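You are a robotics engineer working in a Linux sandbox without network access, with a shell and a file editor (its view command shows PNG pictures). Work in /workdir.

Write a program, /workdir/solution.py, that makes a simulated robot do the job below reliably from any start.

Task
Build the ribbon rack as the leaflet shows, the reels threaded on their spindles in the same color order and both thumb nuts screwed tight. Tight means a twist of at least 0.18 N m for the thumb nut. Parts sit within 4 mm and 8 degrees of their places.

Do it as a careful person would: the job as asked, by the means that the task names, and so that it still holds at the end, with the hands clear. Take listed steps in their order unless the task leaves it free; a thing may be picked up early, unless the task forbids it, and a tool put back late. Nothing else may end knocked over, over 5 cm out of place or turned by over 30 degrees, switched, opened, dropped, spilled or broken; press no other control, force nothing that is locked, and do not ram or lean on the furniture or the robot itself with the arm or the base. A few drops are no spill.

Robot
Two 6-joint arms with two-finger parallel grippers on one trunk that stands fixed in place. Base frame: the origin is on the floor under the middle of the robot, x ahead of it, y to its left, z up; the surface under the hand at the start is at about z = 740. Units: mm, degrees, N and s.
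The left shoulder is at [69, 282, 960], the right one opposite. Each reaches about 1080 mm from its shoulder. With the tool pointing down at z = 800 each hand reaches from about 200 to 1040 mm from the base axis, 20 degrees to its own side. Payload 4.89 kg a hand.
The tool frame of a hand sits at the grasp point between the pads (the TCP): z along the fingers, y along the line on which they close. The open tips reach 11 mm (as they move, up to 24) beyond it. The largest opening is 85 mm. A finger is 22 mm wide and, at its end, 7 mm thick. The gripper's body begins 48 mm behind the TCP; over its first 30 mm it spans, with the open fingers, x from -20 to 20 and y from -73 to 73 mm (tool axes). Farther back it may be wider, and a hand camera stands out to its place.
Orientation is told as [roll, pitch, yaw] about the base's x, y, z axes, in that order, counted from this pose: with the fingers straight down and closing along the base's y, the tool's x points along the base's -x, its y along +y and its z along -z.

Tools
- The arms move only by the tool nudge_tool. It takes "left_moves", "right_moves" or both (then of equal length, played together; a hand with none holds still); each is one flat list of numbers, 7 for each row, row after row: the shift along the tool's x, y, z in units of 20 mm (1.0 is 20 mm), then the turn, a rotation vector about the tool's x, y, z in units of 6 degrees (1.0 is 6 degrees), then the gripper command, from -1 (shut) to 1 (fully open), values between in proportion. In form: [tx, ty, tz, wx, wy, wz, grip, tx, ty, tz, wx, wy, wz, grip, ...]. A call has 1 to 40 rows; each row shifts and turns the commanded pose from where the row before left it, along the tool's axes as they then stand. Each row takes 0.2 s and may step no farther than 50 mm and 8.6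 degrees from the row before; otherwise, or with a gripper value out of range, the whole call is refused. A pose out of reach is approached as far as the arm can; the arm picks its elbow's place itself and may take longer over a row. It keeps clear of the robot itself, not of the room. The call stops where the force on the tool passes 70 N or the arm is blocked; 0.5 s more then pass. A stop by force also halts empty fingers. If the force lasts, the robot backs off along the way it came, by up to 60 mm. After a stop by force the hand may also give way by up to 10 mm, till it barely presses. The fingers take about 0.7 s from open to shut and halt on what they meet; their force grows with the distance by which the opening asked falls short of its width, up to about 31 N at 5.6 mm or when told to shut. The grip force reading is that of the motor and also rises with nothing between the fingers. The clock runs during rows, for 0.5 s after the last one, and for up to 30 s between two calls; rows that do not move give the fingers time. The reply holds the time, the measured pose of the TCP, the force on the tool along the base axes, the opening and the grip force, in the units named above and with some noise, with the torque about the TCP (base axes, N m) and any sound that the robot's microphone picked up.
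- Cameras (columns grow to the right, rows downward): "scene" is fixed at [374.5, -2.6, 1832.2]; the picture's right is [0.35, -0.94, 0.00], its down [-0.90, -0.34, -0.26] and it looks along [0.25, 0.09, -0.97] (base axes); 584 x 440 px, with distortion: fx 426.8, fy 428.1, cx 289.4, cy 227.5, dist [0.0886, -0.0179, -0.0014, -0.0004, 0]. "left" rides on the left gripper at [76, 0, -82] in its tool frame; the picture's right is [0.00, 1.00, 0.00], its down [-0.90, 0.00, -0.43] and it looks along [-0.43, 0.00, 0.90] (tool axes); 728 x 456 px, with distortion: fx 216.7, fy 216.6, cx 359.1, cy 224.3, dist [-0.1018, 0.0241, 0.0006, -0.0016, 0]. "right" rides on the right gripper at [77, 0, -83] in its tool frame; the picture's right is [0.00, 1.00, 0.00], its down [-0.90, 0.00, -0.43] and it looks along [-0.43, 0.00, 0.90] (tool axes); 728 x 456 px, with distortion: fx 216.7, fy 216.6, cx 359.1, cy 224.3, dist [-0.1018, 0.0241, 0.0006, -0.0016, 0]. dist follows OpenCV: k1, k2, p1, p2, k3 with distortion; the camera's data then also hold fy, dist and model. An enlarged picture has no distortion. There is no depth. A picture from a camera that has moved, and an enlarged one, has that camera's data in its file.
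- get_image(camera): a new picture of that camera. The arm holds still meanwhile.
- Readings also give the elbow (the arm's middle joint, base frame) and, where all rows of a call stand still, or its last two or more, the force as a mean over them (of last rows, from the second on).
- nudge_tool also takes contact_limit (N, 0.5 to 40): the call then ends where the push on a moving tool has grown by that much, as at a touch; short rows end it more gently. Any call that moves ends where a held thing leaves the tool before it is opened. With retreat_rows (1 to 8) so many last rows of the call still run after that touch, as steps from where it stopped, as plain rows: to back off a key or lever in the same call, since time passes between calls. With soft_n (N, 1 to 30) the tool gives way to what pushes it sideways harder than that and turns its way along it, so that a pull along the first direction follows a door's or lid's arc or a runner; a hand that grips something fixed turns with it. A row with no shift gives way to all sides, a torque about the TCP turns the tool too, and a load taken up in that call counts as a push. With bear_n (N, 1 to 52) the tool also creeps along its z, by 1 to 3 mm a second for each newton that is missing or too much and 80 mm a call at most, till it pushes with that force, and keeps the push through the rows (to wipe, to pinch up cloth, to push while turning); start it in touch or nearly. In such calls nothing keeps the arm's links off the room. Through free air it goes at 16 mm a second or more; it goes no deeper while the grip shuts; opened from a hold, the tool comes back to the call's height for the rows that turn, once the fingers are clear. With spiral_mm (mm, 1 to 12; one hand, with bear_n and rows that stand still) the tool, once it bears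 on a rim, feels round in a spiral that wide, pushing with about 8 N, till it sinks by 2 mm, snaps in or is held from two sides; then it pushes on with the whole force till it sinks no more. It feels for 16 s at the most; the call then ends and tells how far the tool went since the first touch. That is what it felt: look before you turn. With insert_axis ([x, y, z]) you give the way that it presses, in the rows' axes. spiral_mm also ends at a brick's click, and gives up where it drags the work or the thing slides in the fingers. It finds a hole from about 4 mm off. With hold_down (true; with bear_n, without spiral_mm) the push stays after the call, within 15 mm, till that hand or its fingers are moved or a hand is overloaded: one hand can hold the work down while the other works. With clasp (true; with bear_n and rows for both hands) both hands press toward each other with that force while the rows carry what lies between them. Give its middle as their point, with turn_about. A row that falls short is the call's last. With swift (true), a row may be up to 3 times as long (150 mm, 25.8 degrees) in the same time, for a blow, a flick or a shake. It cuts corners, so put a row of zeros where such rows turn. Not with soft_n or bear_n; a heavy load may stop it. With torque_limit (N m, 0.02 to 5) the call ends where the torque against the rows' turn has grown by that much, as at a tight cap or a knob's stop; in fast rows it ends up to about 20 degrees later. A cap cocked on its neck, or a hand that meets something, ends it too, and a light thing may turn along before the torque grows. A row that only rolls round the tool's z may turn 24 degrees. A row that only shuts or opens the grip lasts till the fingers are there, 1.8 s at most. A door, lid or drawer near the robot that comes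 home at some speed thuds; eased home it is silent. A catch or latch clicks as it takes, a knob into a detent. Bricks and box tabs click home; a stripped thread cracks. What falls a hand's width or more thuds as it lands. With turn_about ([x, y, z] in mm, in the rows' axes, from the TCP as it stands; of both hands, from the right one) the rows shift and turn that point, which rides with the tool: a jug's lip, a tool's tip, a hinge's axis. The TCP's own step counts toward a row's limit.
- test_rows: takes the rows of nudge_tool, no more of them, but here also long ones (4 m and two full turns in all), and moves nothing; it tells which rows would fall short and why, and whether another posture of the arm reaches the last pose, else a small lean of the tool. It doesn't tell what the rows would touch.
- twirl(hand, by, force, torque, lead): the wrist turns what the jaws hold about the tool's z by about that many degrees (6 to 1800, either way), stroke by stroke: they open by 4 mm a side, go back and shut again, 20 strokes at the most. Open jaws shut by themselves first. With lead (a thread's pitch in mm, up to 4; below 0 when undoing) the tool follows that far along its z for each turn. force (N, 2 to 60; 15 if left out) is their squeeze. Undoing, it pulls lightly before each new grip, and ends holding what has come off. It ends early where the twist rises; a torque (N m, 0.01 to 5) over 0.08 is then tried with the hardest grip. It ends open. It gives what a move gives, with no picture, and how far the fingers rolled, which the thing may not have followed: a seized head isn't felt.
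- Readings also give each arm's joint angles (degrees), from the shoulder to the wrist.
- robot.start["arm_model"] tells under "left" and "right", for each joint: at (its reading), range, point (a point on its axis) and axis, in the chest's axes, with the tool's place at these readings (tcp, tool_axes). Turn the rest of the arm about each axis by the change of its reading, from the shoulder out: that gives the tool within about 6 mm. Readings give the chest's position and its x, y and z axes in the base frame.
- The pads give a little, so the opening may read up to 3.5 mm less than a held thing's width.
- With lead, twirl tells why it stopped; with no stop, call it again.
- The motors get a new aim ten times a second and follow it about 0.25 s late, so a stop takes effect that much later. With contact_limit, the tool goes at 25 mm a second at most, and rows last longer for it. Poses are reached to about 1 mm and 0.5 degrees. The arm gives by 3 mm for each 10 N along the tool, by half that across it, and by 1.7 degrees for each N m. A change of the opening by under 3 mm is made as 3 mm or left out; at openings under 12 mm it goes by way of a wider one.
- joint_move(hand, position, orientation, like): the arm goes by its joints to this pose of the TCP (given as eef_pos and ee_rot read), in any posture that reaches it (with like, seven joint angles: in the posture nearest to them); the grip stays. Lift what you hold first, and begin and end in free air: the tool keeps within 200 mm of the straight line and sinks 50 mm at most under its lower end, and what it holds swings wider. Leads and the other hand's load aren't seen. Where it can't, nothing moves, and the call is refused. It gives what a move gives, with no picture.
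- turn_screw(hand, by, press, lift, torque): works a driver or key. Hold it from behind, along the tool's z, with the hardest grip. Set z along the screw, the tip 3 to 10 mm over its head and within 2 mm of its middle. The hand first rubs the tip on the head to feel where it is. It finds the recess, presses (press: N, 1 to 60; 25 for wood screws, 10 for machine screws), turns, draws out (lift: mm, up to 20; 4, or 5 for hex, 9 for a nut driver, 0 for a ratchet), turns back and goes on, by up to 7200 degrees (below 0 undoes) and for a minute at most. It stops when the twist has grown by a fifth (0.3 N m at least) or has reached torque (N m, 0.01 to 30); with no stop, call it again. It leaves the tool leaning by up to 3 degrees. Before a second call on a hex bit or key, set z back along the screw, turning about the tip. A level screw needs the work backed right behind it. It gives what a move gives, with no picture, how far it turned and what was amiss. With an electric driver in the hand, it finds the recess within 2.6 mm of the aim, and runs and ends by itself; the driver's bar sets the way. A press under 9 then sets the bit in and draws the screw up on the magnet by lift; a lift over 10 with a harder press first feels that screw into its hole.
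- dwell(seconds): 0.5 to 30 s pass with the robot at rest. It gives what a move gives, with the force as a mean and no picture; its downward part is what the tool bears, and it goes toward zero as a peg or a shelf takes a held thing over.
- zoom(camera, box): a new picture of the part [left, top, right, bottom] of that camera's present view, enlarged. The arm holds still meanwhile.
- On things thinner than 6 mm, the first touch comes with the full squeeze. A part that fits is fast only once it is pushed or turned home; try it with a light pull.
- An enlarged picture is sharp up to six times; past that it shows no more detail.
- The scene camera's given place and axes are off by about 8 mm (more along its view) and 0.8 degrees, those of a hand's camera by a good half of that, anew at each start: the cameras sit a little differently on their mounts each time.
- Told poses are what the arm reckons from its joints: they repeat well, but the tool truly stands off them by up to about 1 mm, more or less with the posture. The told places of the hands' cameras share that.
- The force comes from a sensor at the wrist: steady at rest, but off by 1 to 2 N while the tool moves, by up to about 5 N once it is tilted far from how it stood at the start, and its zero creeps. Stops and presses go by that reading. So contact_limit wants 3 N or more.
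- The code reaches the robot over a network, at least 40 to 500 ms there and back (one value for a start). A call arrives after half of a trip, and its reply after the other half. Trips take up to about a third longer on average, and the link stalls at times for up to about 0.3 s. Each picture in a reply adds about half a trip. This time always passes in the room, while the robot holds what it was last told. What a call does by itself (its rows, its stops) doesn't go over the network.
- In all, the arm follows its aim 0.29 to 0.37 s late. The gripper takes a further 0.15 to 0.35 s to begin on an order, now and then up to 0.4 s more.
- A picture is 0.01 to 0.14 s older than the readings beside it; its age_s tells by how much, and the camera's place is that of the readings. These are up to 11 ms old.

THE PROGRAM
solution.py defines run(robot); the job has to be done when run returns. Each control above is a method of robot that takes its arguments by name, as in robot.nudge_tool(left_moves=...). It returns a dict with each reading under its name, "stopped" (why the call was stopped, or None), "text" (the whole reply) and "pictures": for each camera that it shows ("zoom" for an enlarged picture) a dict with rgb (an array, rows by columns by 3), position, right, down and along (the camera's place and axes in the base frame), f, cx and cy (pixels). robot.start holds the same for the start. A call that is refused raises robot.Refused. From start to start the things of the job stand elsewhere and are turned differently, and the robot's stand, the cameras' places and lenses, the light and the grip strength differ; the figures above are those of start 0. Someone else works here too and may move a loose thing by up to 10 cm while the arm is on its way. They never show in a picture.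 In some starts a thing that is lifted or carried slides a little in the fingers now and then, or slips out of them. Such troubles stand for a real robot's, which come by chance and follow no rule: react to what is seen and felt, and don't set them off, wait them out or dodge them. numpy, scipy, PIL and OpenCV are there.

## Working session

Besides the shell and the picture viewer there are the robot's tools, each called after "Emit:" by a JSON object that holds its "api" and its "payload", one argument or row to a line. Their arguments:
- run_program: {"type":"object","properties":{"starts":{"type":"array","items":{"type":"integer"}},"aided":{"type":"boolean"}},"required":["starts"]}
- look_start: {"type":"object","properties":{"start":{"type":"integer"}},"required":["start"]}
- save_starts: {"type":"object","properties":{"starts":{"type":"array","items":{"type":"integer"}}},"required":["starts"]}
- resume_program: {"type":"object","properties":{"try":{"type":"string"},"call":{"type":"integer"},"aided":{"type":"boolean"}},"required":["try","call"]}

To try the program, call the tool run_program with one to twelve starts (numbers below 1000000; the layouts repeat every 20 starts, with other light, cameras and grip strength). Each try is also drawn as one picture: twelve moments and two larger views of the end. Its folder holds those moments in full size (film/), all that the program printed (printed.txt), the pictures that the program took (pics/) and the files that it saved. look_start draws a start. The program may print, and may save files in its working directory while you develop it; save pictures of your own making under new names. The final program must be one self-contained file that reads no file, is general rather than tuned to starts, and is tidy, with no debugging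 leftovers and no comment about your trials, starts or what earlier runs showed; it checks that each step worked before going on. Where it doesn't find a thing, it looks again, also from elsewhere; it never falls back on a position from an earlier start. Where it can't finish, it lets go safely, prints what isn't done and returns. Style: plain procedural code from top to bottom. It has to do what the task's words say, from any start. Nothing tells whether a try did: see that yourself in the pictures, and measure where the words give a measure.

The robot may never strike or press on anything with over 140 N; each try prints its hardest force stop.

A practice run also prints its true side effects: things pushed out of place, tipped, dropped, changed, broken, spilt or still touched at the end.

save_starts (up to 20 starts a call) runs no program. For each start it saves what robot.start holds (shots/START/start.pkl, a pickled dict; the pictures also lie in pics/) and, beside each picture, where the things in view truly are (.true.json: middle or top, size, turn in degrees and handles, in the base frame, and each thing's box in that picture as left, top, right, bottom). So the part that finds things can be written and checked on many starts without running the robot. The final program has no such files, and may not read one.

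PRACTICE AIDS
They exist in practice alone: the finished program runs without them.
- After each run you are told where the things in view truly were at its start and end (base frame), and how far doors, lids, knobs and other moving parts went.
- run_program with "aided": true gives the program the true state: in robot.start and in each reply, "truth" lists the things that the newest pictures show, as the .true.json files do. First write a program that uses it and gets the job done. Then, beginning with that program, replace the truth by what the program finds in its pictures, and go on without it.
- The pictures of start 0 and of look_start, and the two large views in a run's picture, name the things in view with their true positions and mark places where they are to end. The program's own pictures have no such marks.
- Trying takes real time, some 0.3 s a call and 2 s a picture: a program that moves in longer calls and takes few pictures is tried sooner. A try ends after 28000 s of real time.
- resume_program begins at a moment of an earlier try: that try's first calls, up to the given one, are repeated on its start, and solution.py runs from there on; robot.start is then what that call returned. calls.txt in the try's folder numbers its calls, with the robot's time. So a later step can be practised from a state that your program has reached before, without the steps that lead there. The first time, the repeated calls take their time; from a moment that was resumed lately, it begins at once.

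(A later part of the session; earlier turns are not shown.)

View /workdir/v/scene0.png

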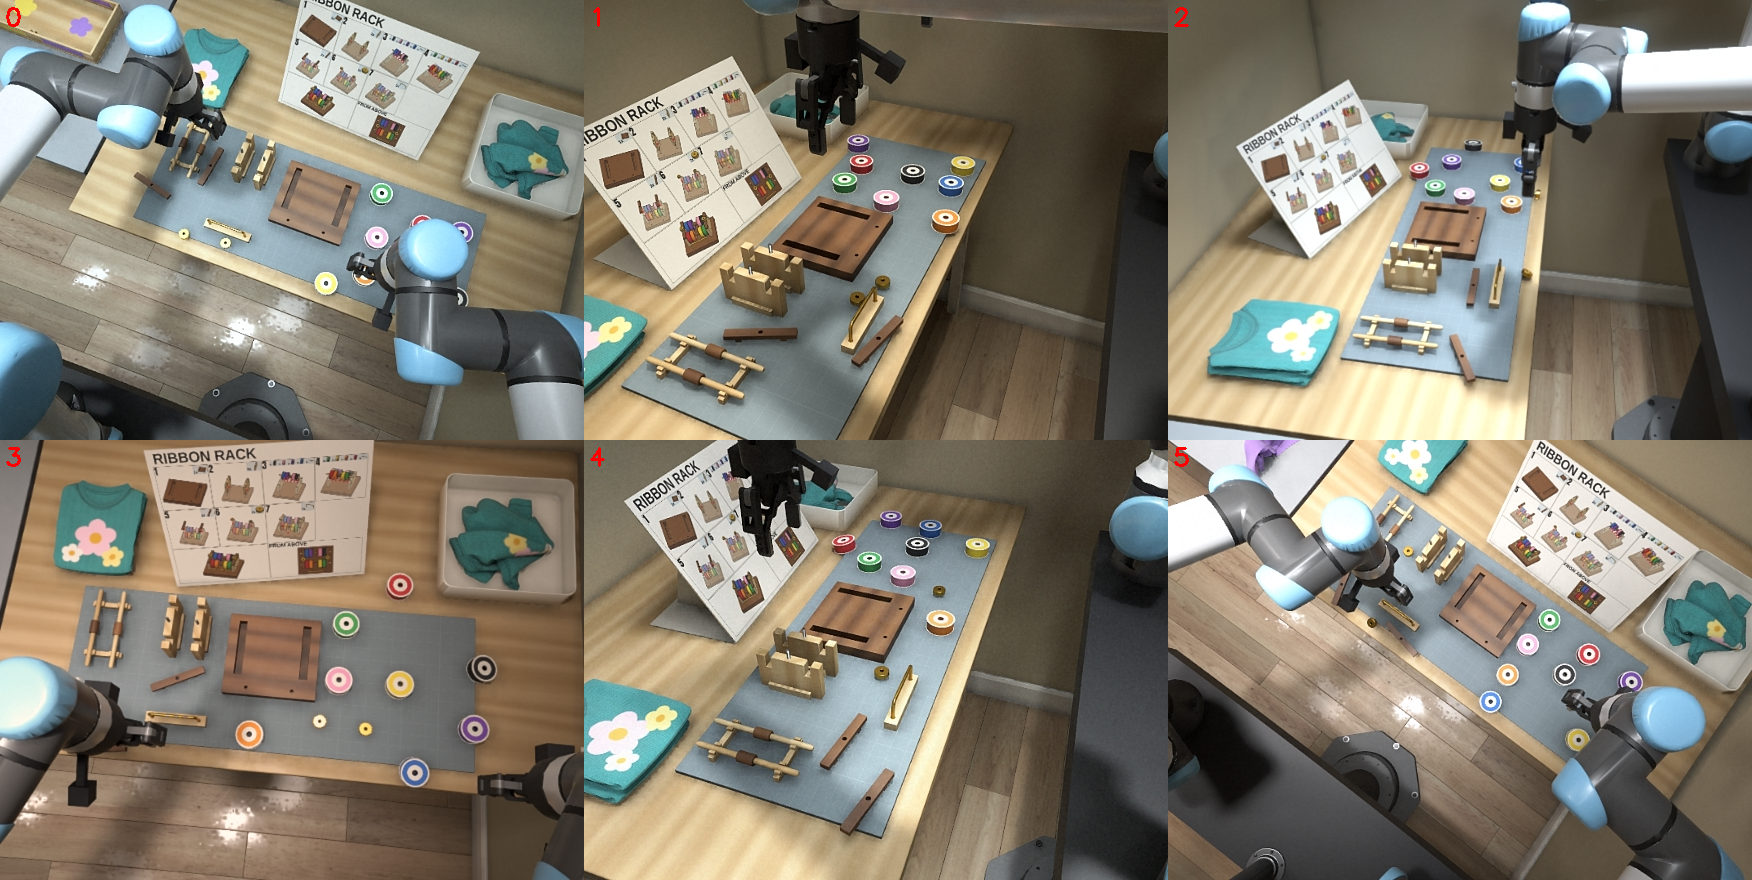

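View /workdir/v/scene1.png

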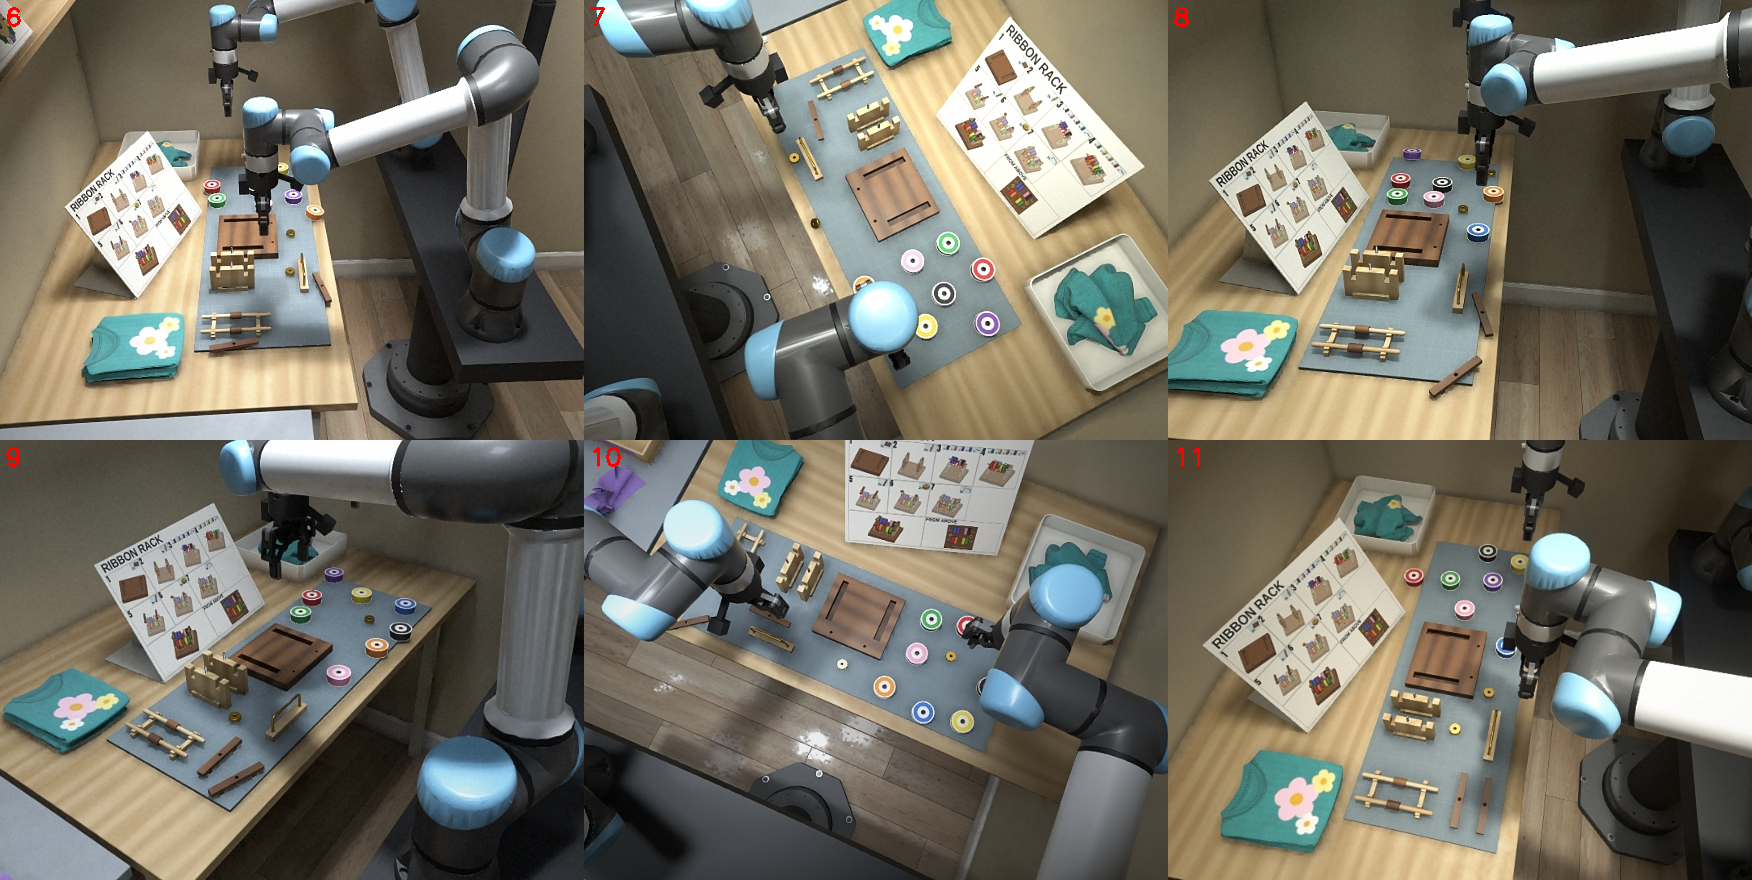

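View /workdir/v/scene2.png

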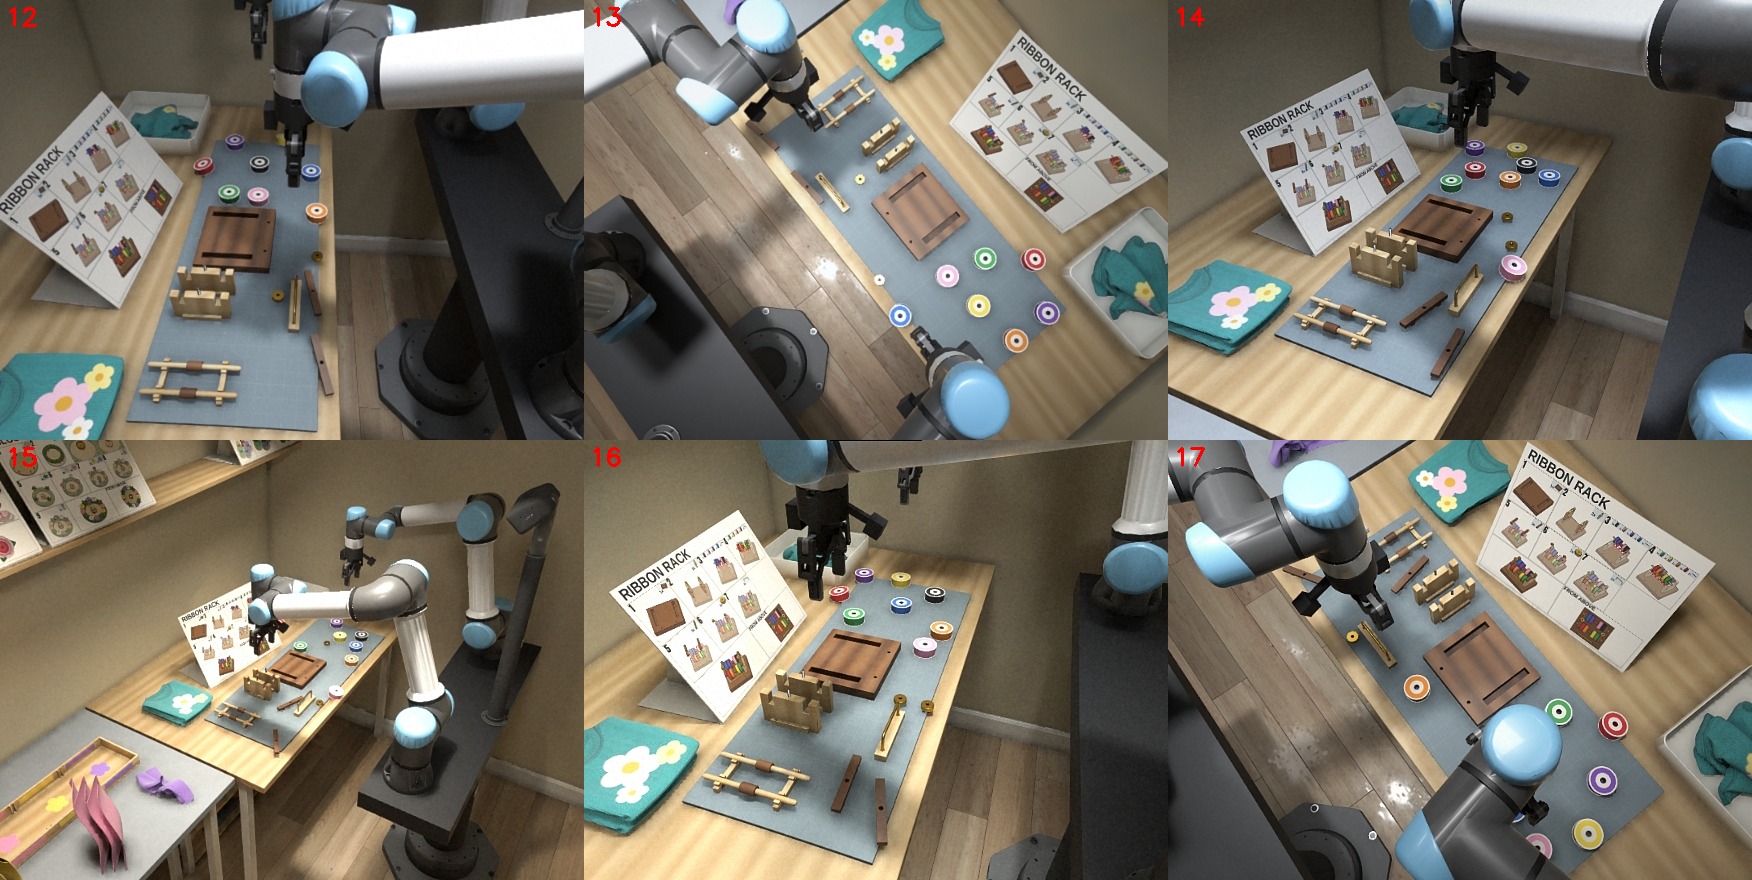

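```bash
cd /workdir; cat > solution.py <<'E'
import numpy as np, cv2, pickle
def run(robot):
    for i,(c,b) in enumerate([('scene',[130,0,390,160]),('scene',[140,10,270,100]),('scene',[250,10,380,100]),('scene',[150,70,280,160]),('scene',[250,70,380,160]),('scene',[260,15,340,70]),('scene',[305,15,385,70]),('scene',[275,95,355,150]),('scene',[185,95,265,150])]):
        r=robot.zoom(camera=c,box=b)
        print(r['text'],{k:({a:(b if a!='rgb' else b.shape) for a,b in v.items()}) for k,v in r['pictures'].items()})
    print([x for x in dir(robot)])
E
```

```text
(no output)
```

Emit:
{"api": "run_program", "payload": {
  "starts": [3],
  "aided": true
}}

```text
start 3: the program ran to its end; ended at 1 s after 9 calls; force stops 0; side effects: none; picture: runs/003_start3/film.png
truly, at the start (base frame, mm): rack base middle [785.0, -100.0, 759.0], turned -90.0 degrees; slotted side middle [825.0, 55.0, 793.0], turned -90.0 degrees; keeper strip middle [563.0, 238.0, 748.0], turned 8.0 degrees; slotted side middle [825.0, 115.0, 793.0], turned -90.0 degrees; keeper strip middle [720.0, 94.0, 756.0], turned -154.0 degrees; spindle middle [815.0, 236.0, 765.0], turned 90.0 degrees; ribbon reel middle [973.0, -362.0, 751.0], turned -146.0 degrees; ribbon reel middle [616.0, -70.0, 759.0], turned -24.0 degrees; ribbon reel middle [749.0, -371.0, 759.0], turned 31.0 degrees; ribbon reel middle [871.0, -251.0, 759.0], turned 104.0 degrees; spindle middle [815.0, 286.0, 765.0], turned 90.0 degrees; ribbon reel middle [574.0, -407.0, 757.0], turned -71.0 degrees; ribbon reel middle [670.0, -523.0, 759.0], turned 122.0 degrees; ribbon reel middle [746.0, -244.0, 759.0], turned 12.0 degrees; ribbon reel middle [799.0, -539.0, 757.0], turned 101.0 degrees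; guide hoop middle [635.0, 85.0, 774.0], turned -90.0 degrees
truly, at the end (base frame, mm): rack base middle [785.0, -100.0, 759.0], turned -90.0 degrees; slotted side middle [825.0, 55.0, 793.0], turned -90.0 degrees; keeper strip middle [563.0, 238.0, 748.0], turned 8.0 degrees; slotted side middle [825.0, 115.0, 793.0], turned -90.0 degrees; keeper strip middle [720.0, 94.0, 756.0], turned -154.0 degrees; spindle middle [815.0, 236.0, 765.0], turned 90.0 degrees; ribbon reel middle [973.0, -362.0, 751.0], turned -146.0 degrees; ribbon reel middle [616.0, -70.0, 759.0], turned -24.0 degrees; ribbon reel middle [749.0, -371.0, 759.0], turned 31.0 degrees; ribbon reel middle [871.0, -251.0, 759.0], turned 104.0 degrees; spindle middle [815.0, 286.0, 765.0], turned 90.0 degrees; ribbon reel middle [574.0, -407.0, 757.0], turned -71.0 degrees; ribbon reel middle [670.0, -523.0, 759.0], turned 122.0 degrees; ribbon reel middle [746.0, -244.0, 759.0], turned 12.0 degrees; ribbon reel middle [799.0, -539.0, 757.0], turned 101.0 degrees; guide hoop middle [635.0, 85.0, 774.0], turned -90.0 degrees
': array([-0.9599, -0.0888, -0.2657]), 'along': array([ 0.2646,  0.0245, -0.964 ]), 'f': 2420.2, 'cx': 176.9, 'cy': 989.7, 'age_s': 0.043, 'rgb': (443, 584, 3)}}
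4.53 times; it has an f, cx and cy of its own {'zoom': {'position': array([ 467.7, -182.3, 1856.3]), 'right': array([ 0.0922, -0.9957,  0.    ]), 'down': array([-0.9599, -0.0888, -0.2657]), 'along': array([ 0.2646,  0.0245, -0.964 ]), 'f': 2421.8, 'cx': 626.2, 'cy': 724.8, 'age_s': 0.039, 'rgb': (443, 584, 3)}}
4.51 times; it has an f, cx and cy of its own {'zoom': {'position': array([ 467.7, -182.3, 1856.3]), 'right': array([ 0.0922, -0.9957,  0.    ]), 'down': array([-0.9599, -0.0888, -0.2657]), 'along': array([ 0.2646,  0.0245, -0.964 ]), 'f': 2411.1, 'cx': 177.0, 'cy': 723.2, 'age_s': 0.035, 'rgb': (443, 584, 3)}}
7.37 times; it has an f, cx and cy of its own {'zoom': {'position': array([ 467.7, -182.3, 1856.3]), 'right': array([ 0.0922, -0.9957,  0.    ]), 'down': array([-0.9599, -0.0888, -0.2657]), 'along': array([ 0.2646,  0.0245, -0.964 ]), 'f': 3938.7, 'cx': 214.5, 'cy': 1563.0, 'age_s': 0.022, 'rgb': (443, 584, 3)}}
7.37 times; it has an f, cx and cy of its own {'zoom': {'position': array([ 467.7, -182.3, 1856.3]), 'right': array([ 0.0922, -0.9957,  0.    ]), 'down': array([-0.9599, -0.0888, -0.2657]), 'along': array([ 0.2646,  0.0245, -0.964 ]), 'f': 3942.7, 'cx': -113.8, 'cy': 1563.1, 'age_s': 0.038, 'rgb': (443, 584, 3)}}
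7.32 times; it has an f, cx and cy of its own {'zoom': {'position': array([ 467.7, -182.3, 1856.3]), 'right': array([ 0.0922, -0.9957,  0.    ]), 'down': array([-0.9599, -0.0888, -0.2657]), 'along': array([ 0.2646,  0.0245, -0.964 ]), 'f': 3914.6, 'cx': 105.1, 'cy': 983.2, 'age_s': 0.035, 'rgb': (443, 584, 3)}}
7.34 times; it has an f, cx and cy of its own {'zoom': {'position': array([ 467.7, -182.3, 1856.3]), 'right': array([ 0.0922, -0.9957,  0.    ]), 'down': array([-0.9599, -0.0888, -0.2657]), 'along': array([ 0.2646,  0.0245, -0.964 ]), 'f': 3926.7, 'cx': 762.1, 'cy': 985.0, 'age_s': 0.031, 'rgb': (443, 584, 3)}}
['Refused', '__class__', '__delattr__', '__dict__', '__dir__', '__doc__', '__eq__', '__firstlineno__', '__format__', '__ge__', '__getattr__', '__getattribute__', '__getstate__', '__gt__', '__hash__', '__init__', '__init_subclass__', '__le__', '__lt__', '__module__', '__ne__', '__new__', '__reduce__', '__reduce_ex__', '__repr__', '__setattr__', '__sizeof__', '__static_attributes__', '__str__', '__subclasshook__', '__weakref__', '_answer', '_n', 'start']
```

```bash
cd /workdir; ls -R runs/003_start3; cat runs/003_start3/calls.txt; cat > mont.py <<'E'
import sys,cv2,numpy as np
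# mont.py out cols scale files...
out,cols,sc=sys.argv[1],int(sys.argv[2]),float(sys.argv[3])
ims=[]
for f in sys.argv[4:]:
    im=cv2.imread(f)
    if sc!=1: im=cv2.resize(im,None,fx=sc,fy=sc,interpolation=cv2.INTER_AREA if sc<1 else cv2.INTER_CUBIC)
    cv2.putText(im,f.split('/')[-1][:-4],(3,14),0,0.5,(0,0,255),1)
    ims.append(im)
h=max(i.shape[0] for i in ims);w=max(i.shape[1] for i in ims)
rows=(len(ims)+cols-1)//cols
M=np.zeros((rows*h,cols*w,3),np.uint8)
for k,i in enumerate(ims): M[k//cols*h:k//cols*h+i.shape[0],k%cols*w:k%cols*w+i.shape[1]]=i
cv2.imwrite(out,M)
E
python3 mont.py v/m.png 3 1 runs/003_start3/pics/*zoom*.png
```

```text
runs/003_start3:
calls.txt
film
film.png
pics
printed.txt
solution.py

runs/003_start3/film:
00_0s.png
01_0s.png
02_0s.png
03_0s.png
04_0s.png
05_0s.png
06_1s.png
07_1s.png
08_1s.png
09_1s.png
10_1s.png
11_1s.png

runs/003_start3/pics:
000_left.json
000_left.png
000_right.json
000_right.png
000_scene.json
000_scene.png
001_zoom.json
001_zoom.png
002_zoom.json
002_zoom.png
003_zoom.json
003_zoom.png
004_zoom.json
004_zoom.png
005_zoom.json
005_zoom.png
006_zoom.json
006_zoom.png
007_zoom.json
007_zoom.png
008_zoom.json
008_zoom.png
009_zoom.json
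009_zoom.png
1 0.1 s zoom
2 0.2 s zoom
3 0.4 s zoom
4 0.5 s zoom
5 0.6 s zoom
6 0.8 s zoom
7 0.9 s zoom
8 1.0 s zoom
9 1.2 s zoom
```

View /workdir/v/m.png

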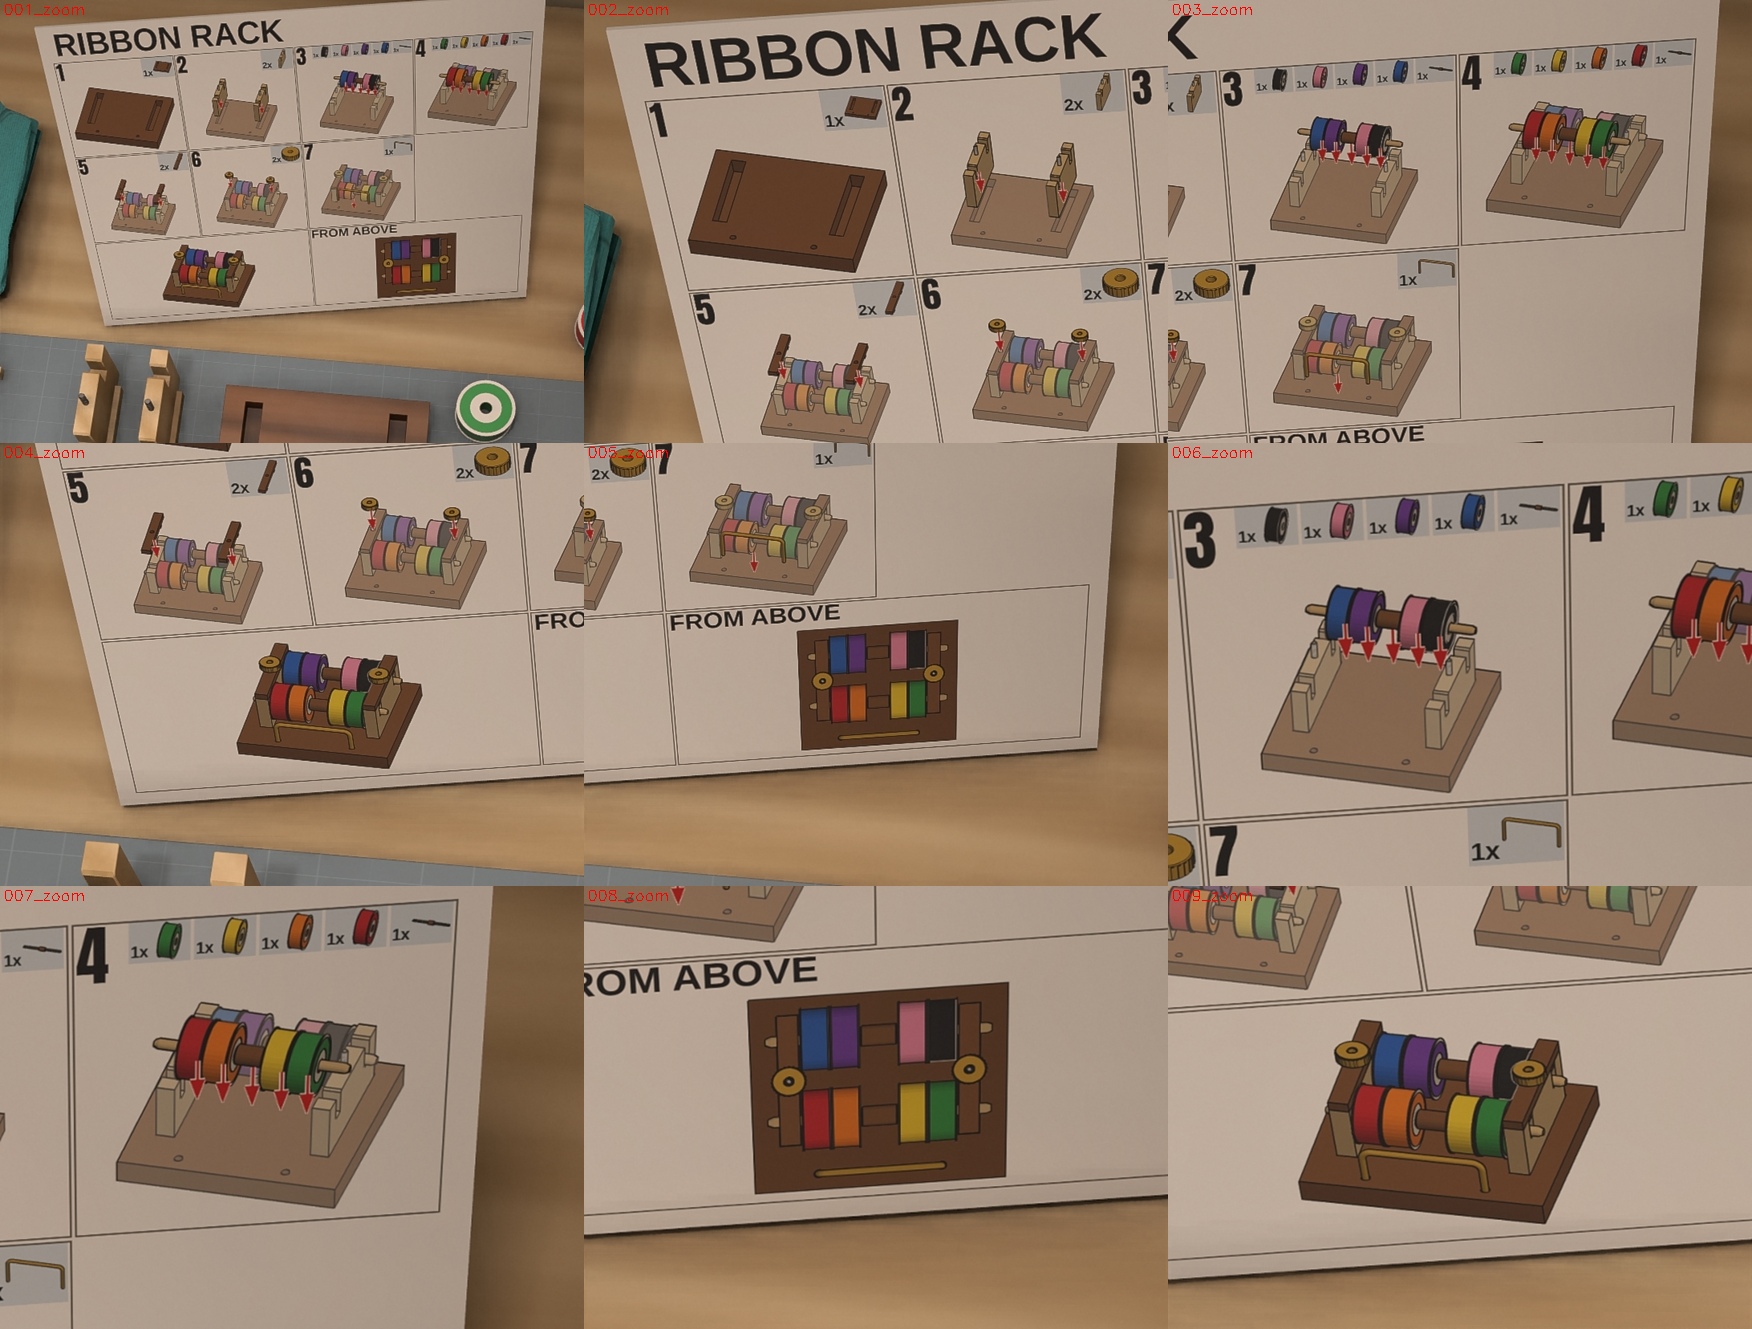

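View /workdir/runs/003_start3/film.png

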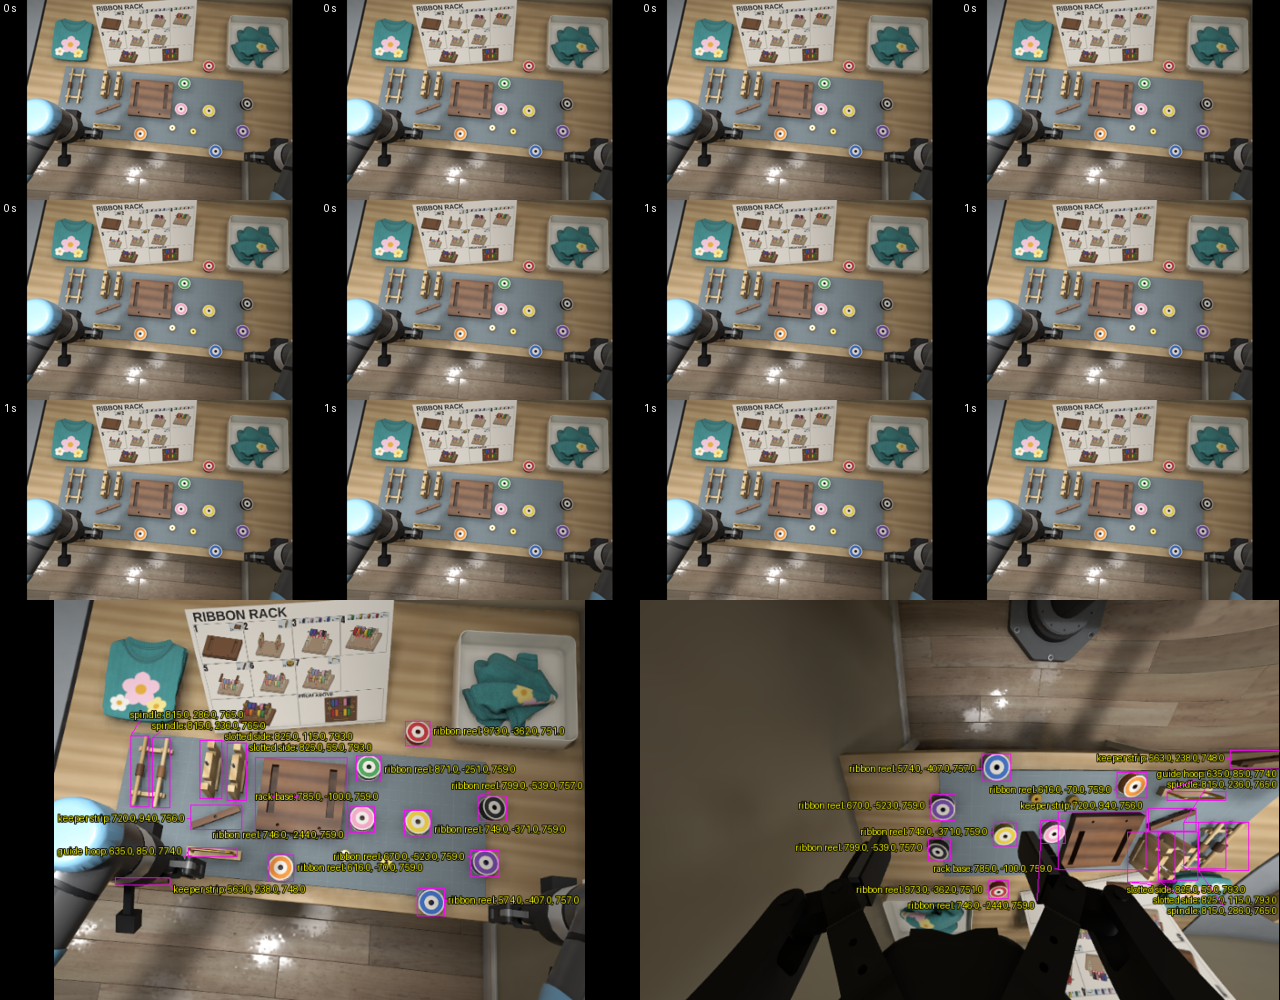

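```bash
cd /workdir; mkdir -p src; cat > src/x_lib.py <<'E'
import numpy as np, cv2, pickle, time
from scipy.spatial.transform import Rotation as Rot
DOWN = np.diag([-1.0, 1.0, -1.0])
S={}
def rpy(r=0,p=0,y=0): return Rot.from_euler('xyz',[r,p,y],degrees=True).as_matrix()@DOWN
def pose(h):
    r=S['r']; return np.array(r[h+'_eef_pos'],float), rpy(*r[h+'_ee_rot'])
def call(name,**k):
    r=getattr(S['robot'],name)(**k)
    if 'left_eef_pos' in r: S['r']=r
    if r.get('stopped'): print('STOP',name,r['stopped'])
    return r
def init(robot):
    S['robot']=robot; S['r']=robot.start; S['g']={'left':1,'right':1}; S['n']=0
def rows_to(p0,R0,p1,R1,g,step=40,ang=8):
    rv=Rot.from_matrix(R0.T@R1).as_rotvec()
    n=int(max(1,np.ceil(np.linalg.norm(p1-p0)/step),np.ceil(np.degrees(np.linalg.norm(rv))/ang)))
    rows=[]
    for i in range(n):
        Ri=R0@Rot.from_rotvec(rv*i/n).as_matrix()
        rows.append(list(Ri.T@(p1-p0)/n/20)+list(np.degrees(rv)/n/6)+[g])
    return rows
def move(h,p,R=None,gap=None,step=40,still=0,**k):
    p0,R0=pose(h)
    if R is None: R=R0
    if gap is not None: S['g'][h]=gap/42.5-1
    rows=rows_to(p0,R0,np.array(p,float),R,S['g'][h],step)+[[0]*6+[S['g'][h]]]*still
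    for i in range(0,len(rows),40):
        r=call('nudge_tool',**{h+'_moves':[float(x) for row in rows[i:i+40] for x in row]},**k)
    return r
def show(h,tag=''):
    r=S['r']; print(tag,r['t'],h,r[h+'_eef_pos'],r[h+'_ee_rot'],'F',r[h+'_ft_force'],'M',r[h+'_moment'],'gap',r[h+'_finger_gap'],r[h+'_grip_force'])
def keep(pic,h,tag):
    S['n']+=1
    pickle.dump({'pic':pic,'r':{k:v for k,v in S['r'].items() if k!='pictures'},'hand':h},open(f'{S["n"]:03d}_{tag}.pkl','wb'))
def proj(pic,P):
    d=np.array(P,float)-pic['position']; x=d@pic['right']/(d@pic['along']); y=d@pic['down']/(d@pic['along'])
    k=pic.get('dist',np.zeros(5)); r2=x*x+y*y; s=1+k[0]*r2+k[1]*r2*r2
    return np.array([pic['cx']+pic['f']*x*s,pic['cy']+pic['f']*y*s])
def hcam(h):
    p,R=pose(h)
    return dict(position=p+R@[76.5,0,-83],right=R@[0,1,0],down=R@[-.903,0,-.43],along=R@[-.43,0,.903],f=216.7,cx=359.1,cy=224.3,dist=[-.1018,.0241])
def zoom_at(h,P,rad,tag):
    c=hcam(h); u=proj(c,P); w=rad*216.7/np.linalg.norm(np.array(P)-c['position'])
    box=[u[0]-w*1.6,u[1]-w,u[0]+w*1.6,u[1]+w]
    box=[max(0,box[0]),max(0,box[1]),min(728,box[2]),min(456,box[3])]
    r=call('zoom',camera=h,box=[int(b) for b in box]); keep(r['pictures']['zoom'],h,tag); return r['pictures']['zoom']
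E
cat src/x_lib.py > solution.py; cat >> solution.py <<'E'
def run(robot):
    init(robot)
    t=time.time()
    r=move('left',[640,330,900],rpy()); print(r['text']); print(r.keys(), list(r['pictures']),time.time()-t)
    zoom_at('left',[575,345,756],70,'keepers')
    move('left',[800,360,880],rpy()); show('left')
    zoom_at('left',[765,361,765],100,'spindles')
    zoom_at('left',[700,336,765],25,'spindle_end')
    move('left',[740,200,900],rpy(0,0,0)); show('left')
    zoom_at('left',[775,185,800],70,'sides')
    move('left',[775,320,900],rpy(0,0,-90)); show('left')
    zoom_at('left',[775,215,793],65,'sides')
    move('left',[700,330,900],rpy(0,0,-90)); show('left')
    move('left',[590,400,850],rpy(0,0,-90)); show('left')
    zoom_at('left',[600,345,756],50,'keepers')
    move('left',[660,345,850],rpy(0,0,0)); show('left')
    move('left',[500,345,850],rpy(0,-25,0)); show('left')
    zoom_at('left',[575,345,756],45,'keepers')
    move('left',[520,185,860],rpy(0,-25,0)); show('left')
    zoom_at('left',[585,185,774],45,'hoop')
    move('left',[660,185,900],rpy(0,0,0)); show('left')
    zoom_at('left',[585,185,774],45,'hoop')
    move('left',[660,300,1000],rpy(0,0,0)); show('left')
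    move('right',[810,0,900],rpy()); show('right')
    zoom_at('right',[735,0,770],100,'base')
    move('right',[666,-65,850],rpy()); show('right')
    zoom_at('right',[590,-65,770],35,'reel')
    move('right',[530,-65,830],rpy(0,-25,0)); show('right')
    zoom_at('right',[590,-65,760],35,'reel')
    r=call('get_image',camera='scene'); print(r.keys(),r['text'])
    print(time.time()-t)
E
```

```text
(no output)
```

Emit:
{"api": "run_program", "payload": {
  "starts": [11]
}}

```text
start 11: the program ran to its end; ended at 30 s after 27 calls; force stops 0; side effects: none; picture: runs/004_start11/film.png
truly, at the start (base frame, mm): rack base middle [735.0, 0.0, 759.0], turned -90.0 degrees; slotted side middle [775.0, 155.0, 793.0], turned -90.0 degrees; keeper strip middle [575.0, 345.0, 756.0], turned 0.0 degrees; slotted side middle [775.0, 215.0, 793.0], turned -90.0 degrees; keeper strip middle [630.0, 345.0, 756.0], turned 0.0 degrees; spindle middle [765.0, 336.0, 765.0], turned 90.0 degrees; ribbon reel middle [896.0, -261.0, 751.0], turned -59.0 degrees; ribbon reel middle [553.0, -192.0, 759.0], turned 167.0 degrees; ribbon reel middle [597.0, -369.0, 759.0], turned 15.0 degrees; ribbon reel middle [786.0, -264.0, 759.0], turned -162.0 degrees; spindle middle [765.0, 386.0, 765.0], turned 90.0 degrees; ribbon reel middle [590.0, -65.0, 759.0], turned -156.0 degrees; ribbon reel middle [664.0, -283.0, 759.0], turned 30.0 degrees; ribbon reel middle [723.0, -165.0, 759.0], turned -5.0 degrees; ribbon reel middle [698.0, -395.0, 759.0], turned -34.0 degrees; guide hoop middle [585.0, 185.0, 774.0], turned -90.0 degrees
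truly, at the end (base frame, mm): rack base middle [735.0, 0.0, 759.0], turned -90.0 degrees; slotted side middle [775.0, 155.0, 793.0], turned -90.0 degrees; keeper strip middle [575.0, 345.0, 756.0], turned 0.0 degrees; slotted side middle [775.0, 215.0, 793.0], turned -90.0 degrees; keeper strip middle [630.0, 345.0, 756.0], turned 0.0 degrees; spindle middle [765.0, 336.0, 765.0], turned 90.0 degrees; ribbon reel middle [896.0, -261.0, 751.0], turned -59.0 degrees; ribbon reel middle [553.0, -192.0, 759.0], turned 167.0 degrees; ribbon reel middle [597.0, -369.0, 759.0], turned 15.0 degrees; ribbon reel middle [786.0, -264.0, 759.0], turned -162.0 degrees; spindle middle [765.0, 386.0, 765.0], turned 90.0 degrees; ribbon reel middle [590.0, -65.0, 759.0], turned -156.0 degrees; ribbon reel middle [664.0, -283.0, 759.0], turned 30.0 degrees; ribbon reel middle [723.0, -165.0, 759.0], turned -5.0 degrees; ribbon reel middle [698.0, -395.0, 759.0], turned -34.0 degrees; guide hoop middle [585.0, 185.0, 774.0], turned -90.0 degrees
]
left_moment: [-0.07, -0.05, 0.0]
left_finger_gap: 85.1
left_grip_force: 0.0
left_joint angles: [-4.4, 19.9, 0.0, 103.8, 123.7, 89.9, -4.4]
left_elbow: [204.9, 424.0, 1359.9]
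right_eef_pos: [585.5, -249.4, 1011.6]
right_ee_rot: [0.0, 0.0, 0.0]
right_ft_force: [0.0, -0.1, -0.2]
right_moment: [0.01, 0.0, -0.01]
right_finger_gap: 85.1
right_grip_force: 0.0
right_joint angles: [3.9, 8.8, 0.0, 100.1, 108.8, 90.0, 4.0]
right_elbow: [124.1, -409.2, 1380.1]
left joints allow a turn about the tool's z of: [170.0, -180.0]
chest position: [0.2, -0.0, 959.9]
chest axes: [[1.0, 0.0, 0.0], [0.0, 1.0, 0.0], [0.0, 0.0, 1.0]]
dict_keys(['stopped', 'text', 't', 'left_eef_pos', 'left_ee_rot', 'left_ft_force', 'left_moment', 'left_finger_gap', 'left_grip_force', 'left_joint angles', 'left_elbow', 'right_eef_pos', 'right_ee_rot', 'right_ft_force', 'right_moment', 'right_finger_gap', 'right_grip_force', 'right_joint angles', 'right_elbow', "left joints allow a turn about the tool's z of", 'chest position', 'chest axes', 'pictures']) [] 0.658210277557373
 4.0 left [800.0, 359.7, 880.1] [0.0, 0.1, 0.0] F [-0.1, 0.3, -0.3] M [-0.06, -0.02, 0.0] gap 85.1 0.1
 6.1 left [740.1, 200.5, 900.7] [0.1, -0.2, 0.0] F [0.4, 0.3, -0.3] M [-0.05, 0.06, -0.01] gap 85.1 0.0
 9.4 left [775.0, 320.7, 899.0] [-0.4, -0.3, -89.9] F [0.1, 0.2, -0.6] M [-0.04, 0.01, 0.0] gap 85.1 0.0
 10.8 left [700.0, 329.8, 898.7] [0.2, 0.3, -89.8] F [-0.5, -0.1, 0.3] M [0.02, -0.08, -0.01] gap 85.1 0.1
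 12.4 left [590.6, 400.6, 850.4] [0.2, 0.2, -90.4] F [-0.3, -0.5, -1.1] M [0.07, -0.04, 0.0] gap 85.1 0.1
 15.7 left [659.9, 344.9, 850.5] [0.0, 0.2, 0.0] F [-0.9, 0.4, -1.0] M [-0.08, -0.12, -0.01] gap 85.1 0.0
 17.4 left [499.5, 344.7, 849.8] [-0.4, -25.0, 0.0] F [-0.8, 2.2, 0.8] M [-0.28, -0.05, -0.14] gap 85.1 0.0
 19.4 left [520.9, 185.0, 859.4] [0.3, -25.2, 0.0] F [-1.3, 2.1, 0.3] M [-0.29, -0.13, -0.14] gap 85.1 0.1
 21.2 left [660.3, 186.1, 899.8] [-0.4, 0.4, 0.1] F [-0.3, 0.1, -0.7] M [-0.03, -0.04, -0.01] gap 85.1 0.1
 22.9 left [659.4, 299.3, 1000.6] [0.1, -0.1, 0.1] F [0.1, 0.5, -0.9] M [-0.05, -0.01, -0.01] gap 85.1 0.1
 25.5 right [810.4, 0.2, 899.3] [-0.1, 0.1, 0.0] F [0.3, 0.1, -0.1] M [-0.01, 0.01, 0.01] gap 85.1 0.0
 27.4 right [666.0, -65.3, 850.9] [0.1, -0.2, 0.0] F [0.7, 0.7, -0.4] M [-0.11, 0.09, 0.0] gap 85.1 0.0
 29.2 right [529.3, -65.1, 829.8] [-0.2, -25.0, 0.2] F [1.5, 0.4, 1.0] M [-0.01, 0.23, -0.03] gap 85.1 0.0
dict_keys(['stopped', 'text', 'taken', 'pictures']) taken
18.064968824386597
```

```bash
cd /workdir; ls runs/004*/ runs/004*/pics; cat runs/004*/printed.txt
```

```text
runs/004_start11/:
001_keepers.pkl
002_spindles.pkl
003_spindle_end.pkl
004_sides.pkl
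005_sides.pkl
006_keepers.pkl
007_keepers.pkl
008_hoop.pkl
009_hoop.pkl
010_base.pkl
011_reel.pkl
012_reel.pkl
calls.txt
film
film.png
pics
printed.txt
solution.py

runs/004_start11/pics:
000_left.json
000_left.png
000_right.json
000_right.png
000_scene.json
000_scene.png
002_zoom.json
002_zoom.png
004_zoom.json
004_zoom.png
005_zoom.json
005_zoom.png
008_zoom.json
008_zoom.png
010_zoom.json
010_zoom.png
014_zoom.json
014_zoom.png
018_zoom.json
018_zoom.png
020_zoom.json
020_zoom.png
022_zoom.json
022_zoom.png
026_zoom.json
026_zoom.png
028_zoom.json
028_zoom.png
031_zoom.json
031_zoom.png
032_scene.json
032_scene.png
t: 2.0
left_eef_pos: [639.6, 330.1, 899.9]
left_ee_rot: [-0.1, 0.0, 0.0]
left_ft_force: [-0.3, 0.5, -0.4]
left_moment: [-0.07, -0.05, 0.0]
left_finger_gap: 85.1
left_grip_force: 0.0
left_joint angles: [-4.4, 19.9, 0.0, 103.8, 123.7, 89.9, -4.4]
left_elbow: [204.9, 424.0, 1359.9]
right_eef_pos: [585.5, -249.4, 1011.6]
right_ee_rot: [0.0, 0.0, 0.0]
right_ft_force: [0.0, -0.1, -0.2]
right_moment: [0.01, 0.0, -0.01]
right_finger_gap: 85.1
right_grip_force: 0.0
right_joint angles: [3.9, 8.8, 0.0, 100.1, 108.8, 90.0, 4.0]
right_elbow: [124.1, -409.2, 1380.1]
left joints allow a turn about the tool's z of: [170.0, -180.0]
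chest position: [0.2, -0.0, 959.9]
chest axes: [[1.0, 0.0, 0.0], [0.0, 1.0, 0.0], [0.0, 0.0, 1.0]]
dict_keys(['stopped', 'text', 't', 'left_eef_pos', 'left_ee_rot', 'left_ft_force', 'left_moment', 'left_finger_gap', 'left_grip_force', 'left_joint angles', 'left_elbow', 'right_eef_pos', 'right_ee_rot', 'right_ft_force', 'right_moment', 'right_finger_gap', 'right_grip_force', 'right_joint angles', 'right_elbow', "left joints allow a turn about the tool's z of", 'chest position', 'chest axes', 'pictures']) [] 0.658210277557373
 4.0 left [800.0, 359.7, 880.1] [0.0, 0.1, 0.0] F [-0.1, 0.3, -0.3] M [-0.06, -0.02, 0.0] gap 85.1 0.1
 6.1 left [740.1, 200.5, 900.7] [0.1, -0.2, 0.0] F [0.4, 0.3, -0.3] M [-0.05, 0.06, -0.01] gap 85.1 0.0
 9.4 left [775.0, 320.7, 899.0] [-0.4, -0.3, -89.9] F [0.1, 0.2, -0.6] M [-0.04, 0.01, 0.0] gap 85.1 0.0
 10.8 left [700.0, 329.8, 898.7] [0.2, 0.3, -89.8] F [-0.5, -0.1, 0.3] M [0.02, -0.08, -0.01] gap 85.1 0.1
 12.4 left [590.6, 400.6, 850.4] [0.2, 0.2, -90.4] F [-0.3, -0.5, -1.1] M [0.07, -0.04, 0.0] gap 85.1 0.1
 15.7 left [659.9, 344.9, 850.5] [0.0, 0.2, 0.0] F [-0.9, 0.4, -1.0] M [-0.08, -0.12, -0.01] gap 85.1 0.0
 17.4 left [499.5, 344.7, 849.8] [-0.4, -25.0, 0.0] F [-0.8, 2.2, 0.8] M [-0.28, -0.05, -0.14] gap 85.1 0.0
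 19.4 left [520.9, 185.0, 859.4] [0.3, -25.2, 0.0] F [-1.3, 2.1, 0.3] M [-0.29, -0.13, -0.14] gap 85.1 0.1
 21.2 left [660.3, 186.1, 899.8] [-0.4, 0.4, 0.1] F [-0.3, 0.1, -0.7] M [-0.03, -0.04, -0.01] gap 85.1 0.1
 22.9 left [659.4, 299.3, 1000.6] [0.1, -0.1, 0.1] F [0.1, 0.5, -0.9] M [-0.05, -0.01, -0.01] gap 85.1 0.1
 25.5 right [810.4, 0.2, 899.3] [-0.1, 0.1, 0.0] F [0.3, 0.1, -0.1] M [-0.01, 0.01, 0.01] gap 85.1 0.0
 27.4 right [666.0, -65.3, 850.9] [0.1, -0.2, 0.0] F [0.7, 0.7, -0.4] M [-0.11, 0.09, 0.0] gap 85.1 0.0
 29.2 right [529.3, -65.1, 829.8] [-0.2, -25.0, 0.2] F [1.5, 0.4, 1.0] M [-0.01, 0.23, -0.03] gap 85.1 0.0
dict_keys(['stopped', 'text', 'taken', 'pictures']) taken
18.064968824386597
```

```bash
cd /workdir; python3 mont.py v/m.png 3 0.9 runs/004*/pics/*zoom*.png
```

```text
(no output)
```

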